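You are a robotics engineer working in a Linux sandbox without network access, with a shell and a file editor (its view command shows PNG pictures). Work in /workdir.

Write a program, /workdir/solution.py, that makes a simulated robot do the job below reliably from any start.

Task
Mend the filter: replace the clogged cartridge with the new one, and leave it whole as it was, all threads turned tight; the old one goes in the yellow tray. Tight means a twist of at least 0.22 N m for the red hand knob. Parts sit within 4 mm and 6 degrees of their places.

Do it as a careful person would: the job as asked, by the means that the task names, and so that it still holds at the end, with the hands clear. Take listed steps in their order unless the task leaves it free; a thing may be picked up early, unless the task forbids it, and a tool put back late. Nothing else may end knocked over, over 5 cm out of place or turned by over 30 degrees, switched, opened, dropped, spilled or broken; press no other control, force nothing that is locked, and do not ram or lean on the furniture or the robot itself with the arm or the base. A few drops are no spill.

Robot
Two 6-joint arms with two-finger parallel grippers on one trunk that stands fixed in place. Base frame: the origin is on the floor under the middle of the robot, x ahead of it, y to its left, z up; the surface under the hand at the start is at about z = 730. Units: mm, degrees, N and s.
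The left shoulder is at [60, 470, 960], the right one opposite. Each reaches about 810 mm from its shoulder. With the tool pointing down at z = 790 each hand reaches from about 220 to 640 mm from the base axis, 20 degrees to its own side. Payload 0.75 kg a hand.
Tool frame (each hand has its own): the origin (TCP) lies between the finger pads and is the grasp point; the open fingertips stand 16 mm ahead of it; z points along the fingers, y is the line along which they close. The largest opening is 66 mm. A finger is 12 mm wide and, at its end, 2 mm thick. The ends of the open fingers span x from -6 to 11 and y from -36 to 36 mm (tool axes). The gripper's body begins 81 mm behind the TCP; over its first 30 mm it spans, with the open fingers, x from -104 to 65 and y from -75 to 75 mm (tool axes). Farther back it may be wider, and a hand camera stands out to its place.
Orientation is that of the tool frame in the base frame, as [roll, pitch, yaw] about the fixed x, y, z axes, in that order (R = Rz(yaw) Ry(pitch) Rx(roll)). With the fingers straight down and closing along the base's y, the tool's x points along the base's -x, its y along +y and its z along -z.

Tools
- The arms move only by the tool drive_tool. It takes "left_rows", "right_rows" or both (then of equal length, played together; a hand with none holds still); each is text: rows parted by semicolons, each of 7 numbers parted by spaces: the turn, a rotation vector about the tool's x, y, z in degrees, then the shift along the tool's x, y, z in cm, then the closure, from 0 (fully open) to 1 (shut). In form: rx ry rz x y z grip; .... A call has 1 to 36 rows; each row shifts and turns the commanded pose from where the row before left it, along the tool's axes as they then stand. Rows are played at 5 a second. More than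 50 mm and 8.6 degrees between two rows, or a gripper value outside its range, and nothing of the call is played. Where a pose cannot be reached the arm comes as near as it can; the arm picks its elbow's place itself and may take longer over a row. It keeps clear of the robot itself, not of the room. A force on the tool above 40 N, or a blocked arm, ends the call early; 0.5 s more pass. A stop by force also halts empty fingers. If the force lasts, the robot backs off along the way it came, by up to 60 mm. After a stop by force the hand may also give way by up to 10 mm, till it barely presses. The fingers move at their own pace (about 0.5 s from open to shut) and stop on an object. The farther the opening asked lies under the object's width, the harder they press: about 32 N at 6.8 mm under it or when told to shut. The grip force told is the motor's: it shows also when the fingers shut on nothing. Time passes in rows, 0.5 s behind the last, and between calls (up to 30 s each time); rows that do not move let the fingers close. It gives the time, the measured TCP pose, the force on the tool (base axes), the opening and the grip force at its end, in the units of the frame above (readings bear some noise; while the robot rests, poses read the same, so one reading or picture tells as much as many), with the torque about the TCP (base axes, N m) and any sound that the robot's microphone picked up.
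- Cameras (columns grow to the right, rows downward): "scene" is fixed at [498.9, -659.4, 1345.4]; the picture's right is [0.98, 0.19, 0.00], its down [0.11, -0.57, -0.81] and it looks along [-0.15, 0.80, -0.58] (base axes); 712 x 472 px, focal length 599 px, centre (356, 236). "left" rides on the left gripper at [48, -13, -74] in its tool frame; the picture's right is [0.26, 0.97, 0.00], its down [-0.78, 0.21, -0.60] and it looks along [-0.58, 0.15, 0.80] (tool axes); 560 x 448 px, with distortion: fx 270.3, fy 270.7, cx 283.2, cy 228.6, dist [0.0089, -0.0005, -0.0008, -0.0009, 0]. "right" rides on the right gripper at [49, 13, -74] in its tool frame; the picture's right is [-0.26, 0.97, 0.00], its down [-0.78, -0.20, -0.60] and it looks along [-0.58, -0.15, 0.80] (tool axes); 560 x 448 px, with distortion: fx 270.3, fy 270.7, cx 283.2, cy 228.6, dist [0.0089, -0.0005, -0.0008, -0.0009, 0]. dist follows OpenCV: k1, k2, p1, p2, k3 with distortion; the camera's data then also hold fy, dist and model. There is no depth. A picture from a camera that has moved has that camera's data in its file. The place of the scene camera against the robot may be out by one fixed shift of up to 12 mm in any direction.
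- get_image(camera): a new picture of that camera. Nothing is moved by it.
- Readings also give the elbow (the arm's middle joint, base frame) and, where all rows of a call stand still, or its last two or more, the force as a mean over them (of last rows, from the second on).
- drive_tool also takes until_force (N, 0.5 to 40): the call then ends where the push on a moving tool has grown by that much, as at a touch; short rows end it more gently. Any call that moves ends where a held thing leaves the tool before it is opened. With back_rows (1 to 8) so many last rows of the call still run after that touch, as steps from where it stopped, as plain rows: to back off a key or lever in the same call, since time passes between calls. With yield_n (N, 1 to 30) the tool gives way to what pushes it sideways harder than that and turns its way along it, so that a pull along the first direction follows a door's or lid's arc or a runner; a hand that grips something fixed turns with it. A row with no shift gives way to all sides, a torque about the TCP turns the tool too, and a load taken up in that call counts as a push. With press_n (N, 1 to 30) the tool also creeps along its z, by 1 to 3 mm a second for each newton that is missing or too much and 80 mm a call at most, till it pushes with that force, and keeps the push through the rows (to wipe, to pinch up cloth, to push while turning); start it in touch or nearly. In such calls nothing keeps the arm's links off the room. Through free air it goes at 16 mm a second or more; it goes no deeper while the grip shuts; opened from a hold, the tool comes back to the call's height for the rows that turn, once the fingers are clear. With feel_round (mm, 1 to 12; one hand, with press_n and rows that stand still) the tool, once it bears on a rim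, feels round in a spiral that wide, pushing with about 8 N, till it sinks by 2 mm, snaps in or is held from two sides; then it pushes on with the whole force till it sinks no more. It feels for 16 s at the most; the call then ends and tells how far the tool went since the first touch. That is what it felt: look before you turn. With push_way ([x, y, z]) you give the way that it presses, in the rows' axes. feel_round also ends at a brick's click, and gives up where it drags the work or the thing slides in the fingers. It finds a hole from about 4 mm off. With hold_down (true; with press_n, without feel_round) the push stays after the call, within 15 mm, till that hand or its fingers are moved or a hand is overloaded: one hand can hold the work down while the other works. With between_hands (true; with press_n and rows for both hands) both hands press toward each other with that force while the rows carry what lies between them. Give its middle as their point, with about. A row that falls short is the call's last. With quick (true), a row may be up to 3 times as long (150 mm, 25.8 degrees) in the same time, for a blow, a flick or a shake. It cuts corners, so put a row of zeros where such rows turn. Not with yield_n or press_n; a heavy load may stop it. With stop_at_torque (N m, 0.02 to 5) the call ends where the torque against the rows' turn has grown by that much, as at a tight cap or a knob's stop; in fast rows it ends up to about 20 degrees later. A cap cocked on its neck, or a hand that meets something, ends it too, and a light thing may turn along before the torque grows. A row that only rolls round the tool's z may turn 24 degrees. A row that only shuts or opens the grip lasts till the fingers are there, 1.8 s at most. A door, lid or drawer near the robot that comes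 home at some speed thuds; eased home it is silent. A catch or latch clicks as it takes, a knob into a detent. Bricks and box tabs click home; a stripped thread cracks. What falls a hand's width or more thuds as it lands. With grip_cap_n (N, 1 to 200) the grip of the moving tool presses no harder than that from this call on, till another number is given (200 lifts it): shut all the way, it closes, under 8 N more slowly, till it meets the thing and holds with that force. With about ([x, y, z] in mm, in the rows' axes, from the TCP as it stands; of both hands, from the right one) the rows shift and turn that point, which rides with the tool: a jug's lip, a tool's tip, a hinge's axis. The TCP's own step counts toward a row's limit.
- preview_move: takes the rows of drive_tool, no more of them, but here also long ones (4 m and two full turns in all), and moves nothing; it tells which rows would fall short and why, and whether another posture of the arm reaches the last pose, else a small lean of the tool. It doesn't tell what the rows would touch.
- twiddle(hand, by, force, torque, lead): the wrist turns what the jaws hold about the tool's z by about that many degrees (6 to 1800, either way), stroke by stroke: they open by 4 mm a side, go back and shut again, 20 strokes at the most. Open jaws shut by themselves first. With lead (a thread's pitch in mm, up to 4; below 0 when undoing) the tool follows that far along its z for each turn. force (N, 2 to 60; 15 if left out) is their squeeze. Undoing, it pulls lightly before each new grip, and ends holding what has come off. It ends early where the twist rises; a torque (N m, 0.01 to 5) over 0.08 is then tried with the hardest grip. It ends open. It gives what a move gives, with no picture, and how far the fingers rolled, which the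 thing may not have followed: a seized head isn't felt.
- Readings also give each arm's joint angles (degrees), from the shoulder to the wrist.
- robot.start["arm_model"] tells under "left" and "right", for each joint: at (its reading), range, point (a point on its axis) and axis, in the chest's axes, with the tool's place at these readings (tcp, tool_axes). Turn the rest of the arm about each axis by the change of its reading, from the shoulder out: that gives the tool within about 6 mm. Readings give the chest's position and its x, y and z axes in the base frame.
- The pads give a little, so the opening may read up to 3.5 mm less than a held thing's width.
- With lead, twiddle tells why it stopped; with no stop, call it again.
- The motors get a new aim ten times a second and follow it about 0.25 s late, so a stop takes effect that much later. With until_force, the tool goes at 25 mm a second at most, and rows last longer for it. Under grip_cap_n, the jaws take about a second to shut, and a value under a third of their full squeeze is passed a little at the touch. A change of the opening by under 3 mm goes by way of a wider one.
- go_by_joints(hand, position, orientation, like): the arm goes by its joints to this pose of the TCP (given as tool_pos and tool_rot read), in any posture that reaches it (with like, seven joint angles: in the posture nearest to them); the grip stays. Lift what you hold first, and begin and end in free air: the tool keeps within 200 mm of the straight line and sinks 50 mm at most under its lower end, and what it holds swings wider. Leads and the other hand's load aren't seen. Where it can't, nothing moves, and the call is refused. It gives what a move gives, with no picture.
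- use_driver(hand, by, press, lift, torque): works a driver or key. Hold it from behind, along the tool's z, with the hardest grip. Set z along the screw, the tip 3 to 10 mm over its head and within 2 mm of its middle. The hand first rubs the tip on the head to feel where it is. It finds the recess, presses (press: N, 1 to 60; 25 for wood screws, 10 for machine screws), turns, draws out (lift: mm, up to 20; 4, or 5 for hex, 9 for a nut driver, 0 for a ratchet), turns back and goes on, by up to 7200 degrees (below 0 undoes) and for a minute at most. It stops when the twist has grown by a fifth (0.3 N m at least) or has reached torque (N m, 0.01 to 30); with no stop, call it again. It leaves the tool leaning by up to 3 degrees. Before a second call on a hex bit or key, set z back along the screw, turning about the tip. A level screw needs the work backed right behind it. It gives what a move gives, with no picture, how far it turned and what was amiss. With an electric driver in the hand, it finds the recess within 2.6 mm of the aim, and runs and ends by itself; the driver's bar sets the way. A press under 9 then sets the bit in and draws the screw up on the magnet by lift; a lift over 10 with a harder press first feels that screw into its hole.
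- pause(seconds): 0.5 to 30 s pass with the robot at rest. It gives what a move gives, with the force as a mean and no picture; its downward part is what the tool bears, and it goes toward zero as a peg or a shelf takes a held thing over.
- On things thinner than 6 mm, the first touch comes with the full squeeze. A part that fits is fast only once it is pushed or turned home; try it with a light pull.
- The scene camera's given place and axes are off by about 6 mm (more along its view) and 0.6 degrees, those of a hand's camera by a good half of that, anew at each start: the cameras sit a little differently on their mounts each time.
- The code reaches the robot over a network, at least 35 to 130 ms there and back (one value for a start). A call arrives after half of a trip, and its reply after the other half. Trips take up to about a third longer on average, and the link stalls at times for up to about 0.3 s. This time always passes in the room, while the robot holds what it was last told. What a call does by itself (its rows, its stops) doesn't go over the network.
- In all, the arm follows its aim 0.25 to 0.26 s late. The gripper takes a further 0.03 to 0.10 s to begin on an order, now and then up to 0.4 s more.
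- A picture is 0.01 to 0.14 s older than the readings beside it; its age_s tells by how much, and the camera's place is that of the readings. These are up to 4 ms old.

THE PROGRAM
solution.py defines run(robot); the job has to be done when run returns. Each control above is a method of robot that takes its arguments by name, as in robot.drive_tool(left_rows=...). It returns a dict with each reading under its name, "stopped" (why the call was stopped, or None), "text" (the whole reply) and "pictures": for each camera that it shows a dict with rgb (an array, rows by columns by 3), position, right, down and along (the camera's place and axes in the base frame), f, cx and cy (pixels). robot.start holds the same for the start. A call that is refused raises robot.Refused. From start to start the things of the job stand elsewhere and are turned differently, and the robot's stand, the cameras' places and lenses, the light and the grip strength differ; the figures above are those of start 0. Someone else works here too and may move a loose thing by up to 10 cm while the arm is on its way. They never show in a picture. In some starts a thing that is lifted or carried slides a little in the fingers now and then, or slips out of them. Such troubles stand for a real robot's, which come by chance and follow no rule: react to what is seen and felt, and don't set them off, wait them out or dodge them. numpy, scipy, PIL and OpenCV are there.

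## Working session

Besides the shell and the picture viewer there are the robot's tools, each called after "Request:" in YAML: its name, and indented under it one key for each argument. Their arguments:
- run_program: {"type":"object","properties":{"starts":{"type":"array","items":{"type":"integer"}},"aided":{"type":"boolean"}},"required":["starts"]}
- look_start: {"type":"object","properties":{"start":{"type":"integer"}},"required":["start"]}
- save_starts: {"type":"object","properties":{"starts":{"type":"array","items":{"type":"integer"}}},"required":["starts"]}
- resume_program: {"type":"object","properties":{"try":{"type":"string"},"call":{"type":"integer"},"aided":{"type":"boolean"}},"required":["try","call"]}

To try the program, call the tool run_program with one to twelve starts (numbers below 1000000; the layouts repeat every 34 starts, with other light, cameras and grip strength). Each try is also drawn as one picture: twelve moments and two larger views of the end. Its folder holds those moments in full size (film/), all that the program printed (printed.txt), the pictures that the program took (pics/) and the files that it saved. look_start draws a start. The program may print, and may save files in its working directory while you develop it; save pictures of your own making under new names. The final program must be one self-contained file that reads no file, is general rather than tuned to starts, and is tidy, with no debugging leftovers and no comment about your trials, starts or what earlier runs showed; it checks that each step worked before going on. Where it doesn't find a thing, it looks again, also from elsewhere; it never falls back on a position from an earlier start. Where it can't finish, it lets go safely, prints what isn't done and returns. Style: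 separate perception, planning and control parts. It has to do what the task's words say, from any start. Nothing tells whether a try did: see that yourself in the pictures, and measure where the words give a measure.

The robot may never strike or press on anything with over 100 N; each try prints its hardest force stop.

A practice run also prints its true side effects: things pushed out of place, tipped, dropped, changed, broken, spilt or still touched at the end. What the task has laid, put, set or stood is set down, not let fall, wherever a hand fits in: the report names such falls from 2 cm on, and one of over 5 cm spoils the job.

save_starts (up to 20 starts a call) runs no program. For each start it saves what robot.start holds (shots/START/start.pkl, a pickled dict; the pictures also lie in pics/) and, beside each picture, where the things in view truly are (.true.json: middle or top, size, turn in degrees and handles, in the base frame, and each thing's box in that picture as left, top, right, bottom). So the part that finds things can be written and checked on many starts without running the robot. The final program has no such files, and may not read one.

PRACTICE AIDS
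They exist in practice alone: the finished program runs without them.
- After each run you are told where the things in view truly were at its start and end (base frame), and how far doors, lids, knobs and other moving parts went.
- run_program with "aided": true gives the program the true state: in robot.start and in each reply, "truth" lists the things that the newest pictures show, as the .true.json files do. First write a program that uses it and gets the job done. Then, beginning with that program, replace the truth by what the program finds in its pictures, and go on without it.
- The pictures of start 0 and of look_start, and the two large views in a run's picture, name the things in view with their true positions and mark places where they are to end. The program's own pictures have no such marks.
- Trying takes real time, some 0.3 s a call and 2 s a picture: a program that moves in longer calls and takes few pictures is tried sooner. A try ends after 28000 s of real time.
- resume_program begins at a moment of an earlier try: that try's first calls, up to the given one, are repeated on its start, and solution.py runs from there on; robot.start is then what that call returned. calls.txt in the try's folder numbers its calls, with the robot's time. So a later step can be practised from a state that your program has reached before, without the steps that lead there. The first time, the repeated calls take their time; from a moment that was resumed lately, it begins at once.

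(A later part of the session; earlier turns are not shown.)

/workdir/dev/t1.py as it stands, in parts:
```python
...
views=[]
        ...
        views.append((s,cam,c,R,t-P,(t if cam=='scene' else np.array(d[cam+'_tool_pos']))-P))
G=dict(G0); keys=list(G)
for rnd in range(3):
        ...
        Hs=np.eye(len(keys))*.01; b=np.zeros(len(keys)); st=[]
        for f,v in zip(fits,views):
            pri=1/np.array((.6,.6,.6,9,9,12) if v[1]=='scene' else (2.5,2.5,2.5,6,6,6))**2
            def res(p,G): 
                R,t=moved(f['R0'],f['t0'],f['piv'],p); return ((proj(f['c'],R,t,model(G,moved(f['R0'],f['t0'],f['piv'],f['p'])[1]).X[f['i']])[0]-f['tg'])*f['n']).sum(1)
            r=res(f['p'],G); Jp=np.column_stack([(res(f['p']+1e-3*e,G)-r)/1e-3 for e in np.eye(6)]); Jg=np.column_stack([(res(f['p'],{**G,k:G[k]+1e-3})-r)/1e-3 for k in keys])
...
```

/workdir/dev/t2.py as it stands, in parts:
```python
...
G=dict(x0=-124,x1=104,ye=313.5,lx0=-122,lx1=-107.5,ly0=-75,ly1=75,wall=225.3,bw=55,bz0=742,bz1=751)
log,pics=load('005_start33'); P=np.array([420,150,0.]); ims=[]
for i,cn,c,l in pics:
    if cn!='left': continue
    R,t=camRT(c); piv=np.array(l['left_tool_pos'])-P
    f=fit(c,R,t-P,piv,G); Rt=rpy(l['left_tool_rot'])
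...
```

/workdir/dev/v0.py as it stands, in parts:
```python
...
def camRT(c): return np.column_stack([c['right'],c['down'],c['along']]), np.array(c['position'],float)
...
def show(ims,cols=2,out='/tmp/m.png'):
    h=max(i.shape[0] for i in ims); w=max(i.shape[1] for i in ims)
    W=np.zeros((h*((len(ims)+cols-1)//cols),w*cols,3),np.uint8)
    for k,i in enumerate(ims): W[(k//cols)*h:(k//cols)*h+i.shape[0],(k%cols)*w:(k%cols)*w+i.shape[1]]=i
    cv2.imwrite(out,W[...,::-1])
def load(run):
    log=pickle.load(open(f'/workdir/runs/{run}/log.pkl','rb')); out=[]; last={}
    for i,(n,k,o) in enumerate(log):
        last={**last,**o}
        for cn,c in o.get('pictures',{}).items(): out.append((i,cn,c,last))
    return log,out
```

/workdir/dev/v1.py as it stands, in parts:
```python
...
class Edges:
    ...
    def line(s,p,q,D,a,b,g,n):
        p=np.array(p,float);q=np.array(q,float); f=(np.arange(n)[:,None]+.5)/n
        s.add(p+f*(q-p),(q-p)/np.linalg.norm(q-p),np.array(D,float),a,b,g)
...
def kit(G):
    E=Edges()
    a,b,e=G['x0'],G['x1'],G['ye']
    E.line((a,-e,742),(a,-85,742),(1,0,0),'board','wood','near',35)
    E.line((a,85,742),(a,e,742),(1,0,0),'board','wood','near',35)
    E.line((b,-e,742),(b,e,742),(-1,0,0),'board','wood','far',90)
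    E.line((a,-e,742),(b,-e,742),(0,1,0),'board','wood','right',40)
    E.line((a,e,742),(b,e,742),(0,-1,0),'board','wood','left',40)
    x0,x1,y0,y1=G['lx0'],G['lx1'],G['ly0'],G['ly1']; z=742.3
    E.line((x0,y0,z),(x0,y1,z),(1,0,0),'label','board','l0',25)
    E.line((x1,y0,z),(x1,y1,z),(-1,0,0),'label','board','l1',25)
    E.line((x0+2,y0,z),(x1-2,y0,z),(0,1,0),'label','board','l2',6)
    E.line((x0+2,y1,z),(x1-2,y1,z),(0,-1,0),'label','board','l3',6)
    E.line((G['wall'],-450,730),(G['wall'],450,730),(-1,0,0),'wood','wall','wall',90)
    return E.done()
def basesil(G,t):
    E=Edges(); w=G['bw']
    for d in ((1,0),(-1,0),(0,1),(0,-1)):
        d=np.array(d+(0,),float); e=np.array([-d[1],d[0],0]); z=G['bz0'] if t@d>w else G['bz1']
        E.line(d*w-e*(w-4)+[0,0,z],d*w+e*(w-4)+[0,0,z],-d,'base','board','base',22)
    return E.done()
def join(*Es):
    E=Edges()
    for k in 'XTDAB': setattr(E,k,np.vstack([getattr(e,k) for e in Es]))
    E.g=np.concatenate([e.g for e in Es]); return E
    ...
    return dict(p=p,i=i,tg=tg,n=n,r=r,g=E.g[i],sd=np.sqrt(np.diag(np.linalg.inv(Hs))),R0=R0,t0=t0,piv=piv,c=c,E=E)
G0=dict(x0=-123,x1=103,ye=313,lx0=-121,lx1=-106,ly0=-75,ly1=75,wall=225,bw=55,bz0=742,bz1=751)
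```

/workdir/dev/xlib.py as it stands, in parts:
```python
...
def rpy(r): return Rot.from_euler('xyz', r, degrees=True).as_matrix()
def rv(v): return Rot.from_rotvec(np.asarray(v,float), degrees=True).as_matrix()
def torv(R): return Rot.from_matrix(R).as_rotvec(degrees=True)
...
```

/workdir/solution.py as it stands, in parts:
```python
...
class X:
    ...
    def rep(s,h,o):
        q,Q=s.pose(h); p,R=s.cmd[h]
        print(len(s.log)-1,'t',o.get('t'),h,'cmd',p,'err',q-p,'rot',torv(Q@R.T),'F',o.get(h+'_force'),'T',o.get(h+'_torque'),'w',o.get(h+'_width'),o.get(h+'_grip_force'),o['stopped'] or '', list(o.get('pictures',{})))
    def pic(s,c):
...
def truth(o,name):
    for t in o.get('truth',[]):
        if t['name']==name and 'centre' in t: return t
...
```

View /tmp/m.png

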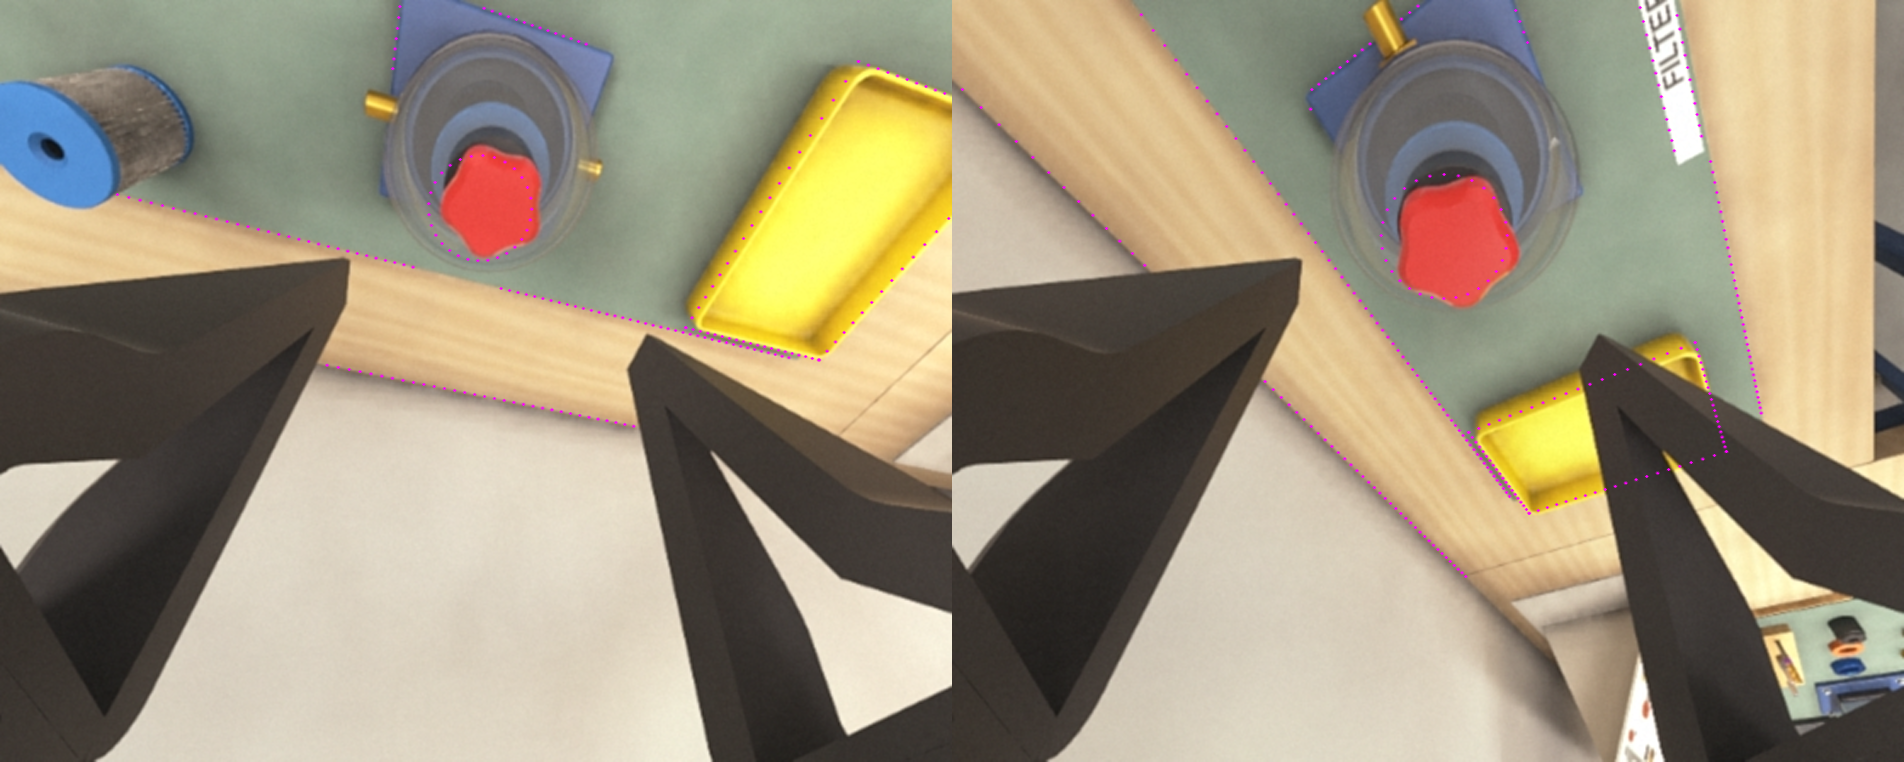

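```bash
cd /workdir/dev; python3 - <<'EOF'
s=open('v1.py').read()
s=s.replace("""    E=Edges(); w=G['bw']
    for d in ((1,0),(-1,0),(0,1),(0,-1)):
""","""    E=Edges()
    for d in ((1,0),(-1,0),(0,1),(0,-1)):
        w,v=(G['bw'],G['bl']) if d[0] else (G['bl'],G['bw'])
""").replace("E.line(d*w-e*(w-4)+[0,0,z],d*w+e*(w-4)+[0,0,z],-d,'base','board','base',22)","E.line(d*w-e*(v-4)+[0,0,z],d*w+e*(v-4)+[0,0,z],-d,'base','board','base%d%d'%(d[0],d[1]),22)")
s=s.replace("bw=55,bz0","bw=55,bl=60,bz0")
open('v1.py','w').write(s)
s=open('t1.py').read()
s=s.replace("G=dict(G0)","""log,pics=load('005_start33'); P=np.array([420,150,0.])
for i,cn,c,l in pics:
    if cn=='left' and i>7: R,t=camRT(c); views.append((99,cn,c,R,t-P,np.array(l['left_tool_pos'])-P))
G=dict(G0)""").replace("(.6,.6,.6,9,9,12)","(.6,.6,.6,12,12,30)")
s+="""
for f,v in zip(fits,views):
    if v[0]==99: print(f['p'],f['sd'][3:],{g:(int((f['g']==g).sum()),round(float(np.median(f['r'][f['g']==g])),2)) for g in map(str,np.unique(f['g']))})
"""
open('t1.py','w').write(s)
EOF
python3 t1.py | cut -c1-330
```

```text
{'x0': -123.57, 'x1': 104.51, 'ye': 313.73, 'lx0': -121.2, 'lx1': -106.72, 'ly0': -75.14, 'ly1': 75.07, 'wall': 225.74, 'bw': 55.03, 'bl': 59.79, 'bz0': 744.32, 'bz1': 752.3}
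{'x0': -123.63, 'x1': 104.5, 'ye': 313.99, 'lx0': -121.26, 'lx1': -106.76, 'ly0': -75.2, 'ly1': 75.16, 'wall': 225.35, 'bw': 55.04, 'bl': 59.83, 'bz0': 744.32, 'bz1': 752.25}
{'x0': -123.63, 'x1': 104.49, 'ye': 314.01, 'lx0': -121.26, 'lx1': -106.76, 'ly0': -75.21, 'ly1': 75.16, 'wall': 225.28, 'bw': 55.04, 'bl': 59.84, 'bz0': 744.32, 'bz1': 752.23}
['scene'] base-10 650 [-0.37 -0.04  0.25]
['scene'] base0-1 310 [-0.17 -0.03  0.08]
['scene'] base01 416 [-0.11  0.02  0.11]
['scene'] base10 516 [-0.25 -0.    0.22]
['scene'] far 2604 [-0.27  0.02  0.39]
['scene'] l0 715 [-0.25 -0.02  0.14]
['scene'] l1 814 [-0.39 -0.11  0.17]
['scene'] l2 177 [-0.35 -0.08  0.15]
['scene'] l3 181 [-0.3  -0.06  0.15]
['scene'] left 739 [-0.44 -0.02  0.18]
['scene'] near 1944 [-0.29  0.02  0.28]
['scene'] right 655 [-0.15 -0.    0.17]
['scene'] wall 2372 [-2.42 -0.05  0.35]
['left', 'right'] base-10 1581 [-0.15 -0.01  0.14]
['left', 'right'] base0-1 851 [-0.2  -0.02  0.25]
['left', 'right'] base01 808 [-0.22 -0.01  0.47]
['left', 'right'] base10 209 [-0.18 -0.01  0.34]
['left', 'right'] far 2608 [-0.32 -0.05  0.17]
['left', 'right'] l0 1266 [-0.14 -0.    0.13]
['left', 'right'] l1 1470 [-0.17  0.03  0.19]
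['left', 'right'] l2 307 [-0.13  0.01  0.15]
['left', 'right'] l3 354 [-0.13  0.04  0.16]
['left', 'right'] left 257 [-0.44 -0.02  0.22]
['left', 'right'] near 2835 [-0.17  0.01  0.14]
['left', 'right'] right 1232 [-0.18  0.01  0.17]
['left', 'right'] wall 3455 [-0.16  0.03  0.22]
scene [ 0.07  0.02  0.09 -0.02  5.31  6.22] [ 0.36  0.33  0.31  6.43 12.6   7.  ]
left [ 0.78 -1.35  0.06 -0.38 -3.19  0.62] [1.99 1.74 1.99 4.16 6.32 2.93]
right [-0.5  -0.35  0.97 -0.07 -0.64 -0.31] [1.84 2.06 1.8  4.5  3.83 4.05]
[ 0.66 -2.57  0.12  0.28 -5.5   1.12] [0.49 0.51 0.48] {'base-10': (22, 0.07), 'base0-1': (12, -0.11), 'base01': (11, -0.11), 'far': (23, 0.01), 'l0': (23, 0.04), 'l1': (25, 0.11), 'l2': (5, 0.0), 'l3': (6, -0.08), 'left': (7, 0.05), 'near': (35, 0.01), 'right': (3, 0.05), 'wall': (42, -0.02)}
[ 0.77 -2.59  0.23 -0.35 -5.53  0.91] [0.78 0.68 0.68] {'base-10': (22, 0.1), 'base0-1': (12, 0.05), 'base01': (9, 0.34), 'far': (28, 0.05), 'l1': (9, 0.25), 'l3': (6, -0.01), 'near': (28, 0.03), 'right': (1, -0.24), 'wall': (37, 0.01)}
[ 0.84 -2.44  0.3   0.05 -5.    1.13] [1.1  2.39 0.87] {'base-10': (15, 0.01), 'base0-1': (9, 0.01), 'base01': (4, 0.04), 'far': (72, -0.0), 'wall': (33, 0.03)}
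[ 0.78 -2.24 -0.16  0.32 -5.52  2.31] [0.84 1.63 0.87] {'base-10': (12, -0.04), 'base0-1': (8, 0.01), 'base01': (3, 0.08), 'far': (35, -0.01), 'wall': (33, 0.05)}
[ 0.67 -2.55 -0.37  0.45 -6.85  0.61] [0.41 0.5  0.53] {'base-10': (22, 0.14), 'base0-1': (13, 0.06), 'base01': (9, -0.0), 'far': (10, 0.11), 'l0': (11, 0.23), 'l1': (20, 0.26), 'l3': (6, 0.06), 'near': (21, -0.03), 'wall': (35, -0.03)}
[ 0.89 -2.43 -0.55  0.38 -6.2   0.63] [0.37 0.5  0.45] {'base-10': (22, 0.2), 'base0-1': (9, 0.13), 'base01': (18, 0.01), 'far': (20, 0.06), 'l0': (2, 0.19), 'l1': (12, 0.31), 'l3': (6, -0.04), 'left': (3, 0.21), 'near': (31, -0.03), 'wall': (36, -0.01)}
[ 0.46 -2.61 -0.08 -0.4  -7.26  0.99] [0.41 0.44 0.38] {'base-10': (22, 0.16), 'base0-1': (18, 0.07), 'base01': (6, -0.07), 'base10': (3, 0.1), 'far': (17, 0.08), 'l0': (21, 0.14), 'l1': (25, 0.18), 'l2': (3, -0.12), 'l3': (6, 0.13), 'near': (13, -0.06), 'right': (12, -0.04), 'wall': (41, -0.01)}
[ 0.34 -2.37 -0.77  0.38 -7.43  1.06] [0.22 0.36 0.46] {'base-10': (22, 0.21), 'base0-1': (13, 0.01), 'base01': (12, 0.11), 'far': (16, 0.11), 'l0': (25, 0.24), 'l1': (25, 0.08), 'l2': (6, 0.11), 'l3': (6, -0.05), 'near': (33, -0.28), 'wall': (25, -0.04)}
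[ 0.87 -2.47  0.08 -2.44 -4.75  0.53] [0.59 0.52 0.56] {'base-10': (15, 0.04), 'base0-1': (3, 0.18), 'base01': (5, 0.09), 'far': (56, -0.03), 'l1': (1, 0.12), 'l2': (1, 0.15), 'near': (20, -0.04), 'wall': (65, 0.0)}
[ 1.05 -2.37  0.1  -2.89 -2.38  0.81] [0.55 0.42 0.29] {'base-10': (6, -0.1), 'base01': (13, -0.05), 'base10': (3, 0.33), 'far': (54, 0.01), 'l0': (18, 0.11), 'l1': (19, -0.03), 'l2': (6, -0.13), 'near': (3, 0.02), 'right': (29, -0.06), 'wall': (46, 0.01)}
[ 1.08 -2.51  0.05  2.71 -5.79  0.85] [0.62 0.42 0.32] {'base-10': (5, 0.11), 'base0-1': (11, -0.05), 'base10': (3, 0.59), 'far': (64, 0.02), 'l0': (12, 0.06), 'l1': (13, 0.04), 'l3': (6, -0.39), 'near': (35, 0.02), 'wall': (49, -0.05)}
[ 1.02 -2.48  0.02  4.32 -3.21  1.13] [0.64 0.51 0.29] {'base-10': (4, 0.18), 'base0-1': (15, -0.2), 'base10': (7, 0.36), 'far': (37, -0.03), 'l0': (24, 0.05), 'l1': (25, -0.01), 'l2': (6, 0.28), 'l3': (6, -0.23), 'left': (5, 0.16), 'near': (37, -0.08), 'wall': (15, -0.02)}
```

```bash
cd /workdir/dev; cat > kin.py <<'EOF'
class Kin:
    J=[0,1,3,4,5,6]
    def __init__(s,start,h):
        m=start['arm_model'][h]; c=np.array(start['chest position'],float); A=np.array(start['chest axes'],float).T
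        s.q0=np.array(m['at'],float)[s.J]; s.pt=np.array(m['point'],float)[s.J]@A.T+c; ax=np.array(m['axis'],float)[s.J]@A.T
        s.ax=ax/np.linalg.norm(ax,axis=1,keepdims=True); s.rng=np.array(m['range'],float)[s.J]
        s.p=A@m['tcp']+c; s.R=Rot.from_matrix(A@np.array(m['tool_axes']).T).as_matrix()
    def fk(s,q,jac=False):
        R=np.eye(3); t=np.zeros(3); A=[];P=[]
        Qs=Rot.from_rotvec(s.ax*(q-s.q0)[:,None],degrees=True).as_matrix()
        for Q,a,p in zip(Qs,s.ax,s.pt):
            A.append(R@a); P.append(R@p+t); t=t+R@(p-Q@p); R=R@Q
        p=R@s.p+t
        if not jac: return p,R@s.R
        A=np.array(A); return p,R@s.R,np.vstack([np.cross(A,p-np.array(P)).T*np.pi/180,A.T])
    def ik(s,p,R,q):
        q=np.array(q,float); W=np.array([1,1,1,4,4,4.])
        for i in range(40):
            a,B,J=s.fk(q,True); e=np.r_[p-a,torv(R@B.T)]*W; J=J*W[:,None]
            d=np.linalg.solve(J.T@J+np.eye(6)*(.01+.002*np.linalg.norm(e)),J.T@e); d*=min(1,15/(abs(d).max()+1e-9))
            qn=np.clip(q+d,s.rng[:,0],s.rng[:,1]); done=abs(qn-q).max()<1e-3; q=qn
            if done: break
        return q,np.linalg.norm(e)
EOF
cat > t3.py <<'EOF'
from v0 import *
exec(open('kin.py').read())
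log,pics=load('005_start33'); st=log[0][2]; h='left'; K=Kin(st,h)
p,R=np.array(st[h+'_tool_pos']),rpy(st[h+'_tool_rot']); qp=K.q0
for i,(n,k,o) in enumerate(log):
    if n!='drive_tool' or h+'_rows' not in k: continue
    for r in k[h+'_rows'].split(';'):
        r=np.array(r.split(),float); p=p+R@r[3:6]*10; R=R@rv(r[:3])
    q=np.array(o[h+'_joint angles'])[K.J]; a,B=K.fk(q)
    qm,_=K.ik(np.array(o[h+'_tool_pos']),rpy(o[h+'_tool_rot']),q)
    u,e=K.ik(p,R,q)
    if i<50 and not 35<i<42: print(i,'fkerr',a-o[h+'_tool_pos'],'dq',(q-qp).round(1),'lag',u-qm,np.array(o[h+'_force']))
    qp=q
EOF
python3 t3.py
```

```text
1 fkerr [-0.24  0.05 -0.41] dq [-0.  0.  0.  0. -0. -0.] lag [-0.03 -0.03  0.03  0.   -0.    0.07] [ 0.6 -0.7  1.1]
2 fkerr [-0.24  0.05 -0.31] dq [0. 0. 0. 0. 0. 0.] lag [-0.03 -0.03  0.01  0.    0.02  0.07] [ 0.3 -0.8  0.7]
3 fkerr [-0.24  0.05 -0.31] dq [0. 0. 0. 0. 0. 0.] lag [-0.03 -0.03  0.01  0.    0.02  0.07] [ 0.6 -0.5 -0.2]
4 fkerr [-0.24  0.05 -0.31] dq [0. 0. 0. 0. 0. 0.] lag [-0.03 -0.02 -0.38  0.    0.4   0.07] [-0.8  0.2 -2.9]
5 fkerr [-0.06 -0.09  0.01] dq [ 0.   0.  -0.1  0.   0.2  0. ] lag [-0.05  0.01 -0.76  0.05  0.61 -0.04] [-1.3  0.7 -4.2]
6 fkerr [-0.14  0.08  0.04] dq [ 0.   0.  -0.5  0.   0.6  0. ] lag [-0.07  0.06 -0.69  0.05  0.5  -0.07] [-2.9  0.8 -3.8]
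9 fkerr [0.16 0.24 0.28] dq [ 23.7  23.  -13.5  -0.3 -10.   23.6] lag [ 0.28  0.76 -1.29  0.27  0.23  0.55] [-4.   4.5 -0.8]
11 fkerr [-0.11  0.25  0.32] dq [-3.   5.6 -8.4  0.   2.3 -3. ] lag [-0.54  0.6  -0.91  0.36  0.52 -0.38] [-5.5  5.  -2.7]
13 fkerr [-0.14 -0.14 -0.33] dq [-3.5  6.5 -9.7  0.   3.4 -3.6] lag [-0.34  0.48 -1.04  0.28  0.57 -0.15] [-5.9  5.8 -2.6]
15 fkerr [-0.21  0.27  0.08] dq [-0.1  2.   6.8  0.  -9.2  0. ] lag [-0.26 -0.1   1.32  0.26 -0.79 -0.11] [ 1.1 -1.5  2.5]
17 fkerr [-0.56  0.01  0.1 ] dq [ 5.1 -6.  13.4  0.  -5.3  5.1] lag [-0.12 -2.39  1.06  0.32 -0.31  0.1 ] [ 4.6 -5.3  0.4]
19 fkerr [-0.25  0.58 -0.25] dq [-5.6 -7.9 11.3  0.  -3.6 -5.5] lag [-0.51 -1.94  0.78  0.25 -0.24 -0.39] [ 5.5 -5.5  0.3]
21 fkerr [0.01 0.11 0.22] dq [ 10.3  13.9 -23.6   0.    8.2  10.2] lag [-0.03  0.45 -0.7   0.37  0.28  0.19] [-4.2  6.6 -2.3]
23 fkerr [-0.53  0.28  0.28] dq [ -0.3  -8.7  24.4  -0.1 -14.1  -0.2] lag [-0.49 -1.67  0.15  0.44 -0.09 -0.48] [ 4.4 -5.4 -1.1]
26 fkerr [-0.07  0.53  0.18] dq [ -6.3   1.4 -16.9   0.1  13.8  -6.4] lag [-0.14  0.56 -0.62  0.29  0.21 -0.  ] [-3.4  5.2 -2. ]
27 fkerr [ 0.24  0.09 -0.11] dq [ -3.4   6.3  -9.8   0.1   3.5 -48.1] lag [-0.1   0.24 -0.24  0.2   0.11 -0.23] [-7.1  4.3 -1.8]
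29 fkerr [-0.14  0.36  0.06] dq [ -0.1   0.2  -0.3   0.1   0.2 -45.1] lag [-0.02 -0.06  0.19  0.14 -0.12 -0.14] [ 0.  -0.2  0.7]
31 fkerr [-0.22  0.47 -0.  ] dq [  0.1   0.2  -0.1  -0.1   0.2 134.6] lag [-0.1  -0.27  0.33  0.22 -0.34  0.37] [-4.5  4.  -1.5]
33 fkerr [0.31 0.31 0.52] dq [ 0.   0.  -0.1 -0.1 -0.2 44.8] lag [-0.12 -0.27  0.33  0.29 -0.18  0.44] [ 0.2 -1.   1.7]
35 fkerr [-0.27 -0.02 -0.23] dq [  0.    0.1   0.    0.1   0.  -89.1] lag [-0.05 -0.29  0.34  0.22 -0.11 -0.39] [ 2.2 -1.8  2.3]
42 fkerr [-0.53  0.01 -0.31] dq [-0.1  0.2 -0.4  0.   0.2 -0.1] lag [-0.11  0.14 -0.2   0.28  0.07 -0.15] [-6.3  3.8 -2.5]
43 fkerr [-0.41 -0.27  0.11] dq [ 0.   0.  -0.1  0.   0.   0. ] lag [-0.02 -0.05  0.14  0.29 -0.07 -0.06] [-3.7  3.1 -0.1]
44 fkerr [-0.41 -0.27  0.21] dq [0. 0. 0. 0. 0. 0.] lag [ 0.06 -0.21  0.39  0.29 -0.16  0.02] [-0.8  1.1  0.2]
45 fkerr [-0.31 -0.27  0.31] dq [0. 0. 0. 0. 0. 0.] lag [ 0.16 -0.42  0.7   0.22 -0.34  0.13] [0.7 0.7 0.1]
46 fkerr [-0.23 -0.19  0.19] dq [0.  0.  0.1 0.  0.  0. ] lag [ 0.19 -0.55  0.84  0.29 -0.41  0.15] [ 3.4 -2.8  1.5]
47 fkerr [-0.64 -0.3   0.44] dq [0.1 0.  0.3 0.  0.  0. ] lag [ 0.23 -0.81  0.91  0.25 -0.59  0.2 ] [ 4.1 -2.4  2.3]
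48 fkerr [-0.45 -0.21  0.17] dq [ 0.   0.   0.4  0.  -0.1  0. ] lag [ 0.28 -0.82  0.59  0.26 -0.39  0.25] [ 4.1 -3.2  2.1]
49 fkerr [-0.43  0.08 -0.1 ] dq [ 0.1  0.   0.5  0.  -0.3  0.2] lag [ 0.23 -1.07  0.54  0.27 -0.38  0.19] [ 3.6 -3.2  2.4]
```

```bash
mkdir -p /workdir/src && cd /workdir/src && cat > a_head.py <<'EOF'
"""Replace the clogged cartridge of the dust filter and close the filter again.

All places are given in the kit frame: its origin lies on the floor under the filter's
stud, x points across the board to the wall, y along the board to the tray, z up.
Units are mm, degrees, N and N m.
"""
import cv2
import numpy as np
from scipy.ndimage import gaussian_filter1d
from scipy.spatial.transform import Rotation

# ======================================================================================
# Geometry
# ======================================================================================

EX, EY, EZ = np.eye(3)


def vec(*values):
    return np.array(values, float)


def norm(v):
    return np.linalg.norm(v, axis=-1)


def unit(v):
    v = np.asarray(v, float)
    return v / (norm(v)[..., None] + 1e-12)


def turn(rotvec):
    return Rotation.from_rotvec(np.asarray(rotvec, float), degrees=True).as_matrix()


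def rotvec(matrix):
    return Rotation.from_matrix(matrix).as_rotvec(degrees=True)


def turn_onto(a, b):
    """The smallest rotation that takes direction a to direction b."""
    axis = np.cross(a, b)
    return turn(unit(axis) * np.degrees(np.arctan2(norm(axis), np.dot(a, b))))


def level(angle):
    """The level unit vector at this angle from x."""
    return vec(np.cos(np.radians(angle)), np.sin(np.radians(angle)), 0)


def bearing(v):
    return float(np.degrees(np.arctan2(v[1], v[0])))


class Pose:
    """A rigid transform; `a @ b` chains two of them, `a(points)` maps points."""

    def __init__(self, p=(0, 0, 0), R=None):
        self.p = np.array(p, float)
        self.R = np.eye(3) if R is None else np.array(R, float)

    def __matmul__(self, other):
        return Pose(self.p + self.R @ other.p, self.R @ other.R)

    def __call__(self, points):
        return np.asarray(points, float) @ self.R.T + self.p

    @property
    def axis(self):
        return self.R[:, 2]

    def inverse(self):
        return Pose(-self.R.T @ self.p, self.R.T)

    def shifted(self, step):
        return Pose(self.p + step, self.R)

    def nudged(self, twist):
        """Turned about its own origin by twist[:3] and shifted by twist[3:]."""
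        return Pose(self.p + twist[3:6], turn(twist[:3]) @ self.R)

    def twist_to(self, other):
        return np.r_[rotvec(other.R @ self.R.T), other.p - self.p]


class Kinematics:
    """One arm's six joints, from the robot's own arm model, in the base frame."""

    def __init__(self, start, side):
        model = start["arm_model"][side]
        chest = Pose(start["chest position"], np.array(start["chest axes"]).T)
        self.joints = [i for i, (lo, hi) in enumerate(model["range"]) if hi > lo]
        self.rest = np.array(model["at"], float)[self.joints]
        self.limits = np.array(model["range"], float)[self.joints]
        self.points = chest(model["point"])[self.joints]
        self.axes = unit(np.array(model["axis"])[self.joints] @ chest.R.T)
        tool_axes = Rotation.from_matrix(np.array(model["tool_axes"]).T).as_matrix()
        self.tool = chest @ Pose(model["tcp"], tool_axes)
        self.shoulder = self.points[1]

    def _chain(self, q):
        R, t, axes, points = np.eye(3), np.zeros(3), [], []
        for Q, axis, point in zip(turn(self.axes * (q - self.rest)[:, None]), self.axes, self.points):
            axes.append(R @ axis)
            points.append(R @ point + t)
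            R, t = R @ Q, t + R @ (point - Q @ point)
        return Pose(t, R) @ self.tool, np.array(axes), np.array(points)

    def forward(self, q):
        return self._chain(q)[0]

    def inverse(self, goal, q):
        """The joint angles near q that come closest to the goal, and by how much they miss it."""
        weight = vec(4, 4, 4, 1, 1, 1)
        for _ in range(40):
            pose, axes, points = self._chain(q)
            error = pose.twist_to(goal) * weight
            J = np.vstack([axes.T, np.radians(np.cross(axes, pose.p - points)).T]) * weight[:, None]
            step = np.linalg.solve(J.T @ J + np.eye(6) * (0.01 + 0.01 * norm(error)), J.T @ error)
            step *= min(1, 15 / (abs(step).max() + 1e-9))
            q, before = np.clip(q + step, *self.limits.T), q
            if abs(q - before).max() < 2e-3:
                break
        return q, float(norm(error))


EOF
cat > b_vision.py <<'EOF'
# ======================================================================================
# Perception: pictures, model edges and fitting
# ======================================================================================

BENCH_Z, BOARD_Z = 730.0, 742.0
BOARD = (-124.0, 104.0, 314.0)          # the green mat: near x, far x, half length
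LABEL = (-121.5, -107.0, 75.0)          # the white label, likewise
PLATE = (55.0, 60.0, 752.0)             # the pot's foot plate: half widths, top
WALL_X = 225.3

COLOURS = {
    "board": (122, 141, 127), "wood": (195, 176, 138), "wall": (186, 187, 173),
    "label": (225, 230, 225), "pot": (62, 80, 125), "tray": (225, 220, 65),
    "knob": (195, 60, 55), "cap": (65, 130, 195), "black": (40, 40, 38),
}


def tone(rgb):
    """Colour as (damped brightness, redness, blueness), little changed by the light."""
    log = np.log(np.asarray(rgb, np.float32) + 10)
    return np.stack([0.35 * log[..., 1], log[..., 0] - log[..., 1], log[..., 2] - log[..., 1]], -1)


TONES = {name: tone(rgb) for name, rgb in COLOURS.items()}
TONES[None] = np.full(3, np.nan, np.float32)


def sample(image, pixels):
    pixels = pixels.astype(np.float32)
    return cv2.remap(image, pixels[..., 0], pixels[..., 1], cv2.INTER_LINEAR, borderMode=cv2.BORDER_REPLICATE)


class Picture:
    """One picture with its lens; `camera` is the camera's pose as far as it is known."""

    def __init__(self, data):
        self.rgb = np.asarray(data["rgb"], np.float32)
        self.size = vec(*self.rgb.shape[1::-1])
        self.focal = vec(data["f"], data.get("fy", data["f"]))
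        self.centre = vec(data["cx"], data["cy"]) - 0.5
        self.dist = np.array(data.get("dist", np.zeros(5)), float)
        axes = np.column_stack([data["right"], data["down"], data["along"]])
        self.told = Pose(data["position"], Rotation.from_matrix(axes).as_matrix())
        self.camera = self.told
        self.tones = tone(cv2.GaussianBlur(self.rgb, (0, 0), 1.0))

    def pixels(self, seen):
        """Where points that are given in the camera's frame show."""
        depth = np.maximum(seen[..., 2], 1e-3)
        x, y = seen[..., 0] / depth, seen[..., 1] / depth
        k1, k2, p1, p2 = self.dist[:4]
        r2 = np.minimum(x * x + y * y, 6)
        radial = 1 + r2 * (k1 + k2 * r2)
        bent = np.stack([x * radial + 2 * p1 * x * y + p2 * (r2 + 2 * x * x),
                         y * radial + 2 * p2 * x * y + p1 * (r2 + 2 * y * y)], -1)
        return bent * self.focal + self.centre

    def project(self, points):
        return self.pixels(self.camera.inverse()(points))

    def shows(self, pixels, margin=3):
        return ((pixels > margin) & (pixels < self.size - 1 - margin)).all(-1)

    def rays(self, pixels):
        K = np.array([[self.focal[0], 0, self.centre[0]], [0, self.focal[1], self.centre[1]], [0, 0, 1]])
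        flat = cv2.undistortPoints(np.asarray(pixels, float).reshape(-1, 1, 2), K, self.dist)[:, 0]
        return np.column_stack([flat, np.ones(len(flat))]) @ self.camera.R.T

    def on_level(self, pixels, z):
        """The points at height z that show at these pixels."""
        rays = self.rays(pixels)
        return self.camera.p + rays * ((z - self.camera.p[2]) / np.minimum(rays[:, 2:], -1e-3))


class Edges:
    """Points on a model's edges: tangent, the way to the inner side, and both sides' tones."""

    def __init__(self, points, tangents, inward, inner, outer):
        self.points = np.asarray(points, float).reshape(-1, 3)
        parts = [TONES[t] if t is None or isinstance(t, str) else t for t in (inner, outer)]
        self.tangents, self.inward, self.inner, self.outer = (
            np.broadcast_to(part, self.points.shape) for part in (tangents, inward, *parts))

    def _parts(self):
        return self.points, self.tangents, self.inward, self.inner, self.outer

    def __len__(self):
        return len(self.points)

    def __getitem__(self, chosen):
        return Edges(*(part[chosen] for part in self._parts()))

    def __add__(self, other):
        return Edges(*(np.vstack(pair) for pair in zip(self._parts(), other._parts())))

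    def placed(self, pose):
        return Edges(pose(self.points), self.tangents @ pose.R.T, self.inward @ pose.R.T, self.inner, self.outer)


def line_edge(a, b, inward, inner, outer, count):
    a, b = np.asarray(a, float), np.asarray(b, float)
    share = (np.arange(count)[:, None] + 0.5) / count
    return Edges(a + share * (b - a), unit(b - a), np.asarray(inward, float), inner, outer)


def behind_cylinder(points, eye, foot, radius, height):
    """Which points an upright cylinder hides from the eye."""
    way = eye - points
    rise = np.where(abs(way[:, 2]) < 1e-6, 1e-6, way[:, 2])
    span = np.sort(np.clip([(foot[2] + h - points[:, 2]) / rise for h in (0, height)], 0, 1), axis=0)
    offset = points[:, :2] - foot[:2]
    nearest = np.clip(-(offset * way[:, :2]).sum(1) / ((way[:, :2] ** 2).sum(1) + 1e-9), *span)
    return (norm(offset + nearest[:, None] * way[:, :2]) < radius) & (span[1] > span[0])


def edge_frames(picture, edges, to_camera):
    """Each edge point's pixel, its outward normal and tangent there, and whether it is in view."""
    seen = to_camera(edges.points)
    at = picture.pixels(seen)
    along = unit(picture.pixels(to_camera(edges.points + 0.3 * edges.tangents)) - at)
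    normal = np.column_stack([-along[:, 1], along[:, 0]])
    inward = picture.pixels(to_camera(edges.points + 0.3 * edges.inward)) - at
    normal *= np.where((normal * inward).sum(1) > 0, -1, 1)[:, None]
    return at, normal, along, (seen[:, 2] > 15) & picture.shows(at)


def edge_score(a, b, inner, outer):
    """How well tones a and b fit the two sides of an edge; an unknown outer side is any other tone."""
    outer = np.where(np.isnan(outer), b, outer)
    step = inner - outer
    size = np.maximum(norm(step), 0.12)
    strength = ((a - b) * step).sum(-1) / size ** 2
    astray = norm(a - b - strength[..., None] * step) / size
    misfit = np.maximum(norm(a - inner), norm(b - outer)) / (0.17 + 0.25 * size)
    return np.clip(strength, 0, 1.2) * np.exp(-0.5 * ((astray / 0.6) ** 2 + misfit ** 2))


def find_edges(picture, at, normal, along, inner, outer, reach):
    """Searches along each normal; gives the edge's offset in pixels and how well it fits."""
    gap = 4
    steps = np.arange(-reach - 3, reach + 3.01, 0.5)
    line = at[:, None] + steps[:, None] * normal[:, None]
    profile = sum(sample(picture.rgb, line + k * along[:, None]) for k in (-1.2, 0, 1.2)) / 3
    tones = tone(profile)
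    score = edge_score(tones[:, :-2 * gap], tones[:, 2 * gap:], inner[:, None], outer[:, None])
    best = (score * np.exp(-0.5 * (steps[gap:-gap] / (1.5 * reach)) ** 2)).argmax(1)
    rows = np.arange(len(at))
    contrast = profile[rows, best] - profile[rows, best + 2 * gap]
    slope = -gaussian_filter1d((profile * contrast[:, None]).sum(2), 1.6, axis=1, order=1, mode="nearest")
    near = abs(np.arange(len(steps)) - (best + gap)[:, None]) <= gap
    peak = np.clip(np.where(near, slope, -np.inf).argmax(1), 1, len(steps) - 2)
    before, top, after = (slope[rows, peak + k] for k in (-1, 0, 1))
    fine = np.clip(0.5 * (before - after) / np.minimum(before - 2 * top + after, -1e-9), -1, 1)
    return steps[peak] + 0.5 * fine, score[rows, best] * (top >= before) * (top >= after)


class Fit:
    """A fitted pose, its covariance (turn, shift), and the count and share of edge points that agree."""

    def __init__(self, pose, covariance, count, share):
        self.pose, self.covariance, self.count, self.share = pose, covariance, count, share


def fit_pose(pose, covariance, views, reach=12):
    """Refines a pose against pictures, within its prior covariance.

    Each view is (picture, to_camera, model): to_camera(pose) maps the model's points into the
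    camera's frame, and model(eye) gives the edges that show from a place in the model's frame.
    """
    prior = np.linalg.inv(covariance)
    twist = np.zeros(6)
    for search, scale in [(r, s) for r, s in ((18, 6), (12, 4), (8, 2), (5, 1), (3, 0.6), (2, 0.4)) if r <= reach]:
        matches, tried = [], 0
        for picture, to_camera, model in views:
            placed = to_camera(pose.nudged(twist))
            edges = model(placed.inverse().p)
            at, normal, along, shown = edge_frames(picture, edges, placed)
            if not shown.any():
                continue
            edges, at, normal, along = edges[shown], at[shown], normal[shown], along[shown]
            offset, score = find_edges(picture, at, normal, along, edges.inner, edges.outer, search)
            good = score > 0.2
            tried += len(edges)
            matches.append((picture, to_camera, edges.points[good],
                            (at + offset[:, None] * normal)[good], normal[good]))

        def misses(guess):
            moved = pose.nudged(guess)
            return np.concatenate([np.zeros(0)] + [
                ((pic.pixels(place(moved)(points)) - found) * across).sum(1)
                for pic, place, points, found, across in matches])

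        for _ in range(3):
            miss = misses(twist)
            J = np.column_stack([(misses(twist + 1e-3 * e) - miss) / 1e-3 for e in np.eye(6)])
            weight = 1 / (1 + (miss / scale) ** 2)
            information = J.T @ (weight[:, None] * J) + prior
            twist = twist - np.linalg.solve(information, J.T @ (weight * miss) + prior @ twist)
    count = int((abs(misses(twist)) < 0.8).sum())
    return Fit(pose.nudged(twist), np.linalg.inv(information), count, count / max(tried, 1))


def best_guess(guesses, picture, to_camera, model, gap=4):
    """Of many poses, the one whose edges agree best with the picture."""
    middle = to_camera(guesses[len(guesses) // 2])
    edges = model(middle.inverse().p)
    _, normal, _, _ = edge_frames(picture, edges, middle)
    seen = np.array([to_camera(guess)(edges.points) for guess in guesses])
    at = picture.pixels(seen)
    score = edge_score(sample(picture.tones, at - gap * normal), sample(picture.tones, at + gap * normal),
                       edges.inner, edges.outer)
    return guesses[int((score * (seen[..., 2] > 15) * picture.shows(at)).sum(1).argmax())]


def spread(*deviations):
    return np.diag(np.square(np.array(deviations, float)))


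def kit_edges(eye):
    """The edges of the fixed things: mat, label, the pot's foot plate and the foot of the wall."""
    near, far, end = BOARD
    z = BOARD_Z
    edges = line_edge((far, -end, z), (far, end, z), -EX, "board", "wood", 90)
    edges += line_edge((WALL_X, -450, BENCH_Z), (WALL_X, 450, BENCH_Z), -EX, "wood", "wall", 70)
    for x, inward in zip(LABEL[:2], (EX, -EX)):
        edges += line_edge((x, -LABEL[2], z), (x, LABEL[2], z), inward, "label", "board", 25)
    for side in (-1, 1):
        edges += line_edge((near, side * 85, z), (near, side * end, z), EX, "board", "wood", 35)
        edges += line_edge((near, side * end, z), (far, side * end, z), -side * EY, "board", "wood", 40)
        y = side * LABEL[2]
        edges += line_edge((LABEL[0] + 2, y, z), (LABEL[1] - 2, y, z), -side * EY, "label", "board", 6)
        for out, across, reach, half in ((side * EX, EY, *PLATE[:2]), (side * EY, EX, *PLATE[1::-1])):
            middle = out * reach + EZ * (z + 2 if eye @ out > reach else PLATE[2])
            edges += line_edge(middle - (half - 4) * across, middle + (half - 4) * across, -out, "pot", "board", 26)
    return edges[~behind_cylinder(edges.points, eye, vec(0, 0, 750), 51, 108)]


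EOF
cat > d_control.py <<'EOF'
# ======================================================================================
# Control: one arm
# ======================================================================================

FULL_OPENING = 66.0
JOINT_SLACK = vec(0.45, 1.4, 0.8, 0.4, 0.55, 0.45)     # how far an aim reverses before its joint follows


class Arm:
    """Moves one hand to poses in the kit frame.

    The motors' readings are off by a slowly changing turn and shift, which each picture of
    the hand's camera measures anew. The joints' friction is taken up joint by joint.
    """

    def __init__(self, robot, side):
        self.robot, self.side = robot, side
        self.kinematics = Kinematics(robot.start, side)
        self.kit = Pose()
        self.closure = 0.0
        self.slack = JOINT_SLACK.copy()
        self.ahead = self.slack / 2
        self.error = np.zeros(6)
        self.error_covariance = spread(3, 3, 3, 8, 8, 8)
        self.take(robot.start)
        self.looked_from = self.read
        self.told_mount = self.read.inverse() @ Picture(robot.start["pictures"][side]).told
        self.mount = self.told_mount

    def take(self, reply):
        """Stores a reply's readings."""
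        def reading(name):
            return np.array(reply[f"{self.side}_{name}"], float)
        self.reply = reply
        self.read = Pose(reading("tool_pos"), Rotation.from_euler("xyz", reading("tool_rot"), degrees=True).as_matrix())
        self.joints, _ = self.kinematics.inverse(self.read, reading("joint angles")[self.kinematics.joints])
        self.width = float(reading("width"))
        self.force, self.torque = reading("force"), reading("torque")
        return reply

    @property
    def pose(self):
        """The tool's true pose in the kit frame."""
        return (self.kit.inverse() @ self.read).nudged(self.error)

    def as_read(self, pose):
        return self.kit @ pose.nudged(-self.error)

    def solve(self, pose, seed=None):
        return self.kinematics.inverse(self.as_read(pose), self.joints if seed is None else seed)

    def play(self, steps, **options):
        """Plays rows, each a turn and a shift in mm along the tool's axes."""
        rows = "; ".join(" ".join(f"{v:.4f}" for v in (*step[:3], *(step[3:] / 10), self.closure)) for step in steps)
        return self.take(self.robot.drive_tool(**{f"{self.side}_rows": rows}, **options))

    def follow(self, path, rest=2, deadband=0.04, **options):
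        """Drives through a list of joint angles, taking up each joint's slack where it reverses."""
        start, ahead, aims, last = self.joints, self.ahead.copy(), [self.joints], self.joints
        for q in path:
            step = q - last
            moves = abs(step) > deadband
            extra = np.where(step > 0, ahead, ahead - self.slack) * moves
            aims.append(aims[-1] + step * moves + extra)
            ahead, last = ahead - extra, last + step * moves
        poses = [self.kinematics.forward(q) for q in aims]
        steps = []
        for a, b in zip(poses, poses[1:]):
            parts = int(max(norm(b.p - a.p) / 48, norm(rotvec(a.R.T @ b.R)) / 8.4)) + 1
            between = [a.nudged(a.twist_to(b) * k / parts) for k in range(parts + 1)]
            steps += [np.r_[rotvec(c.R.T @ d.R), c.R.T @ (d.p - c.p)] for c, d in zip(between, between[1:])]
        steps += [np.zeros(6)] * rest
        for first in range(0, len(steps), 36):
            reply = self.play(steps[first:first + 36], **options)
            if reply["stopped"]:
                self.ahead = self.slack / 2
                return reply
        self.ahead = ahead
        if len(path) == 1:
            self._learn_slack(last - start, aims[-1] - last, self.joints - last)
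        return reply

    def _learn_slack(self, step, extra, overshoot):
        reversed_fully = (abs(extra) > 0.9 * self.slack) & (abs(step) < 3)
        change = -np.sign(step) * overshoot * reversed_fully
        self.slack = np.clip(self.slack + 0.6 * change, 0.3 * JOINT_SLACK, 2 * JOINT_SLACK)
        self.ahead = np.where(step > 0, 0, np.where(step < 0, self.slack, np.minimum(self.ahead, self.slack)))

    def line(self, goal, speed=25, start=None):
        """Joint angles along the straight line to a pose, `speed` mm a row, easing in and out."""
        start = start or self.pose
        twist = start.twist_to(goal)
        count = int(max(norm(twist[3:]) / speed, norm(twist[:3]) / 6)) + 1
        pace = np.ones(count) if count < 3 else np.r_[0.4, np.ones(count - 1), 0.4]
        path, q = [], self.joints
        for share in np.cumsum(pace) / pace.sum():
            q, miss = self.solve(start.nudged(twist * share), q)
            path.append(q)
        return path

    def move(self, goal, speed=25, **options):
        return self.follow(self.line(goal, speed), **options)

    def settle(self, goal, within=0.6, tries=5):
        """Closes in on a nearby pose; tells whether it got there."""
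        for _ in range(tries):
            twist = self.pose.twist_to(goal)
            if norm(twist[3:]) < within and norm(twist[:3]) < 0.8 * within:
                return True
            if self.follow([self.solve(goal)[0]])["stopped"]:
                return False
        return norm(goal.p - self.pose.p) < 2 * within

    def grip(self, width, **options):
        self.closure = float(np.clip(1 - width / FULL_OPENING, 0, 1))
        return self.play([np.zeros(6)] * 3, **options)

    def look(self):
        """Takes a picture and corrects the hand's pose by the fixed things that it shows."""
        picture = Picture(self.robot.get_image(camera=self.side)["pictures"][self.side])
        way = self.looked_from.twist_to(self.read)
        drift = norm(way[3:]) / 100 + norm(way[:3]) / 30
        covariance = self.error_covariance + spread(*[0.05 + 0.5 * drift] * 3, *[0.15 + 1.0 * drift] * 3)
        guess = self.pose

        def to_camera(tool):
            return (tool @ self.mount).inverse()

        span = min(8, int(3 * np.sqrt(covariance[0, 0])))
        if span > 1:
            tilts = np.arange(-span, span + 0.1)
            axes = (guess @ self.mount).R
            guesses = [guess.nudged(np.r_[axes @ (a, b, c), 0, 0, 0]) for a in tilts for b in tilts for c in (-4, -2, 0, 2, 4)]
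            guess = best_guess(guesses, picture, to_camera, kit_edges)
        fit = fit_pose(guess, covariance, [(picture, to_camera, kit_edges)], 12 if span > 1 else 5)
        picture.fit = fit
        if fit.count >= 40:
            self.error = (self.kit.inverse() @ self.read).twist_to(fit.pose)
            self.error_covariance, self.looked_from = fit.covariance, self.read
        picture.camera = self.pose @ self.mount
        return picture


def tool_pose(point, heading=0.0, lean=0.0, lean_to=None):
    """The tool pointing down with its camera facing `heading`, then leaning toward `lean_to`."""
    way = level(heading if lean_to is None else lean_to)
    return Pose(point, turn(lean * np.cross(way, EZ)) @ turn(heading * EZ) @ np.diag([-1.0, 1.0, -1.0]))


EOF
cat > ../dev/rec.py <<'EOF'
import pickle, time
np.set_printoptions(precision=2, suppress=True, linewidth=200)
class Rec:
    """development only: logs every call"""
    def __init__(s, robot):
        s._r=robot; s.start=robot.start; s.Refused=robot.Refused; s.log=[('start',{},robot.start)]; s.truth={}
        s._t(robot.start)
    def _t(s,o):
        for t in o.get('truth',[]) or []:
            if 'centre' in t: s.truth[t['name']]=t
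    def __getattr__(s,n):
        f=getattr(s._r,n)
        def g(**k):
            o=f(**k); s.log.append((n,k,o)); s._t(o); return o
        return g
    def save(s): pickle.dump(s.log,open('log.pkl','wb'))
def extra(o):
    keys=('t','left_','right_','chest','left joints','right joints')
    return ' | '.join(l for l in o['text'].split('\n') if not l.startswith(('t:','left_','right_','chest')))
def tr(r,n):
    t=r.truth.get(n); return (n,t['centre'],t['yaw'],t['tilt']) if t else None
def rep(a,tag='',goal=None):
    p=a.pose; o=a.reply
    print(len(a.robot.log)-1,tag,'t',o.get('t'),'p',p.p,'tilt',np.degrees(p.axis[:2]),'' if goal is None else goal.twist_to(p),'F',a.force,'T',a.torque,'w',a.width,o.get(a.side+'_grip_force'),o['stopped'] or '')
def lk(a):
    pic=a.look(); f=pic.fit; print(len(a.robot.log)-1,'look',f.count,round(f.share,2),'err',a.error,'sd',np.sqrt(np.diag(f.covariance))); return pic
def rollcal(a,at):
    E=[];Rs=[]
    for h in (-90,-45,0,45,90):
        a.move(tool_pose(at,h)); a.error_covariance=spread(1,1,1,5,5,5); lk(a); E.append(a.error[3:5].copy()); Rs.append(a.pose.R[:2,:2])
    A=np.vstack([np.hstack([np.eye(2),R]) for R in Rs]); x=np.linalg.lstsq(A,np.concatenate(E),rcond=None)[0]
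    print('mount shift',x[2:],'res',A@x-np.concatenate(E))
    a.mount=a.mount.shifted([x[2],x[3],0]); a.error_covariance=spread(1,1,1,5,5,5)
EOF
cat > ../dev/e2.py <<'EOF'
def run(robot):
    r=Rec(robot)
    try:
        P=np.array(r.truth['dust filter pot']['centre'][:2]+[0.])
        L,R=Arm(r,'left'),Arm(r,'right')
        for a in (L,R): a.kit=Pose(P)
        a=L
        R.move(tool_pose((-130,-330,1040))); lk(R)
        for w in (50,35,20,0,66): R.grip(w); lk(R)
        a.move(tool_pose((-70,0,1000))); lk(a)
        for w in (50,35,20,0,66): a.grip(w); lk(a)
        rollcal(a,(0,0,960))
        for p in [(-50,0,940),(0,0,940),(3,0,940),(0,0,940),(0,3,940),(0,0,937),(0,0,940)]:
            g=tool_pose(p); a.move(g); rep(a,'mv',g)
            for i in range(3): a.settle(g,0.3,1); rep(a,'   st',g)
            print(a.slack)
            if p[0]<=0 and p[1]==0 and p[2]==940: lk(a)
        g=tool_pose((0,0,915)); a.move(g,10); a.settle(g); rep(a,'above',g); lk(a)
        g=tool_pose((0,0,892)); a.move(g,6); rep(a,'at',g); a.settle(g); rep(a,'at',g); lk(a)
        a.grip(0,grip_cap_n=15); rep(a,'grip',g); lk(a)
        for k in range(12):
            o=a.take(r.twiddle(hand=a.side,by=-360,lead=-1.5,force=25)); rep(a,'tw',g); print(extra(o)); lk(a); print(tr(r,'red hand knob'))
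            if a.width<40: break
        r.get_image(camera='scene')
    finally:
        r.save()
EOF
cat > ../dev/mk.sh <<'EOF'
#!/bin/bash
cd /workdir; cat src/*.py dev/rec.py dev/$1 > solution.py; python3 -m py_compile solution.py
EOF
chmod +x ../dev/mk.sh; ../dev/mk.sh e2.py
```

```text
(no output)
```

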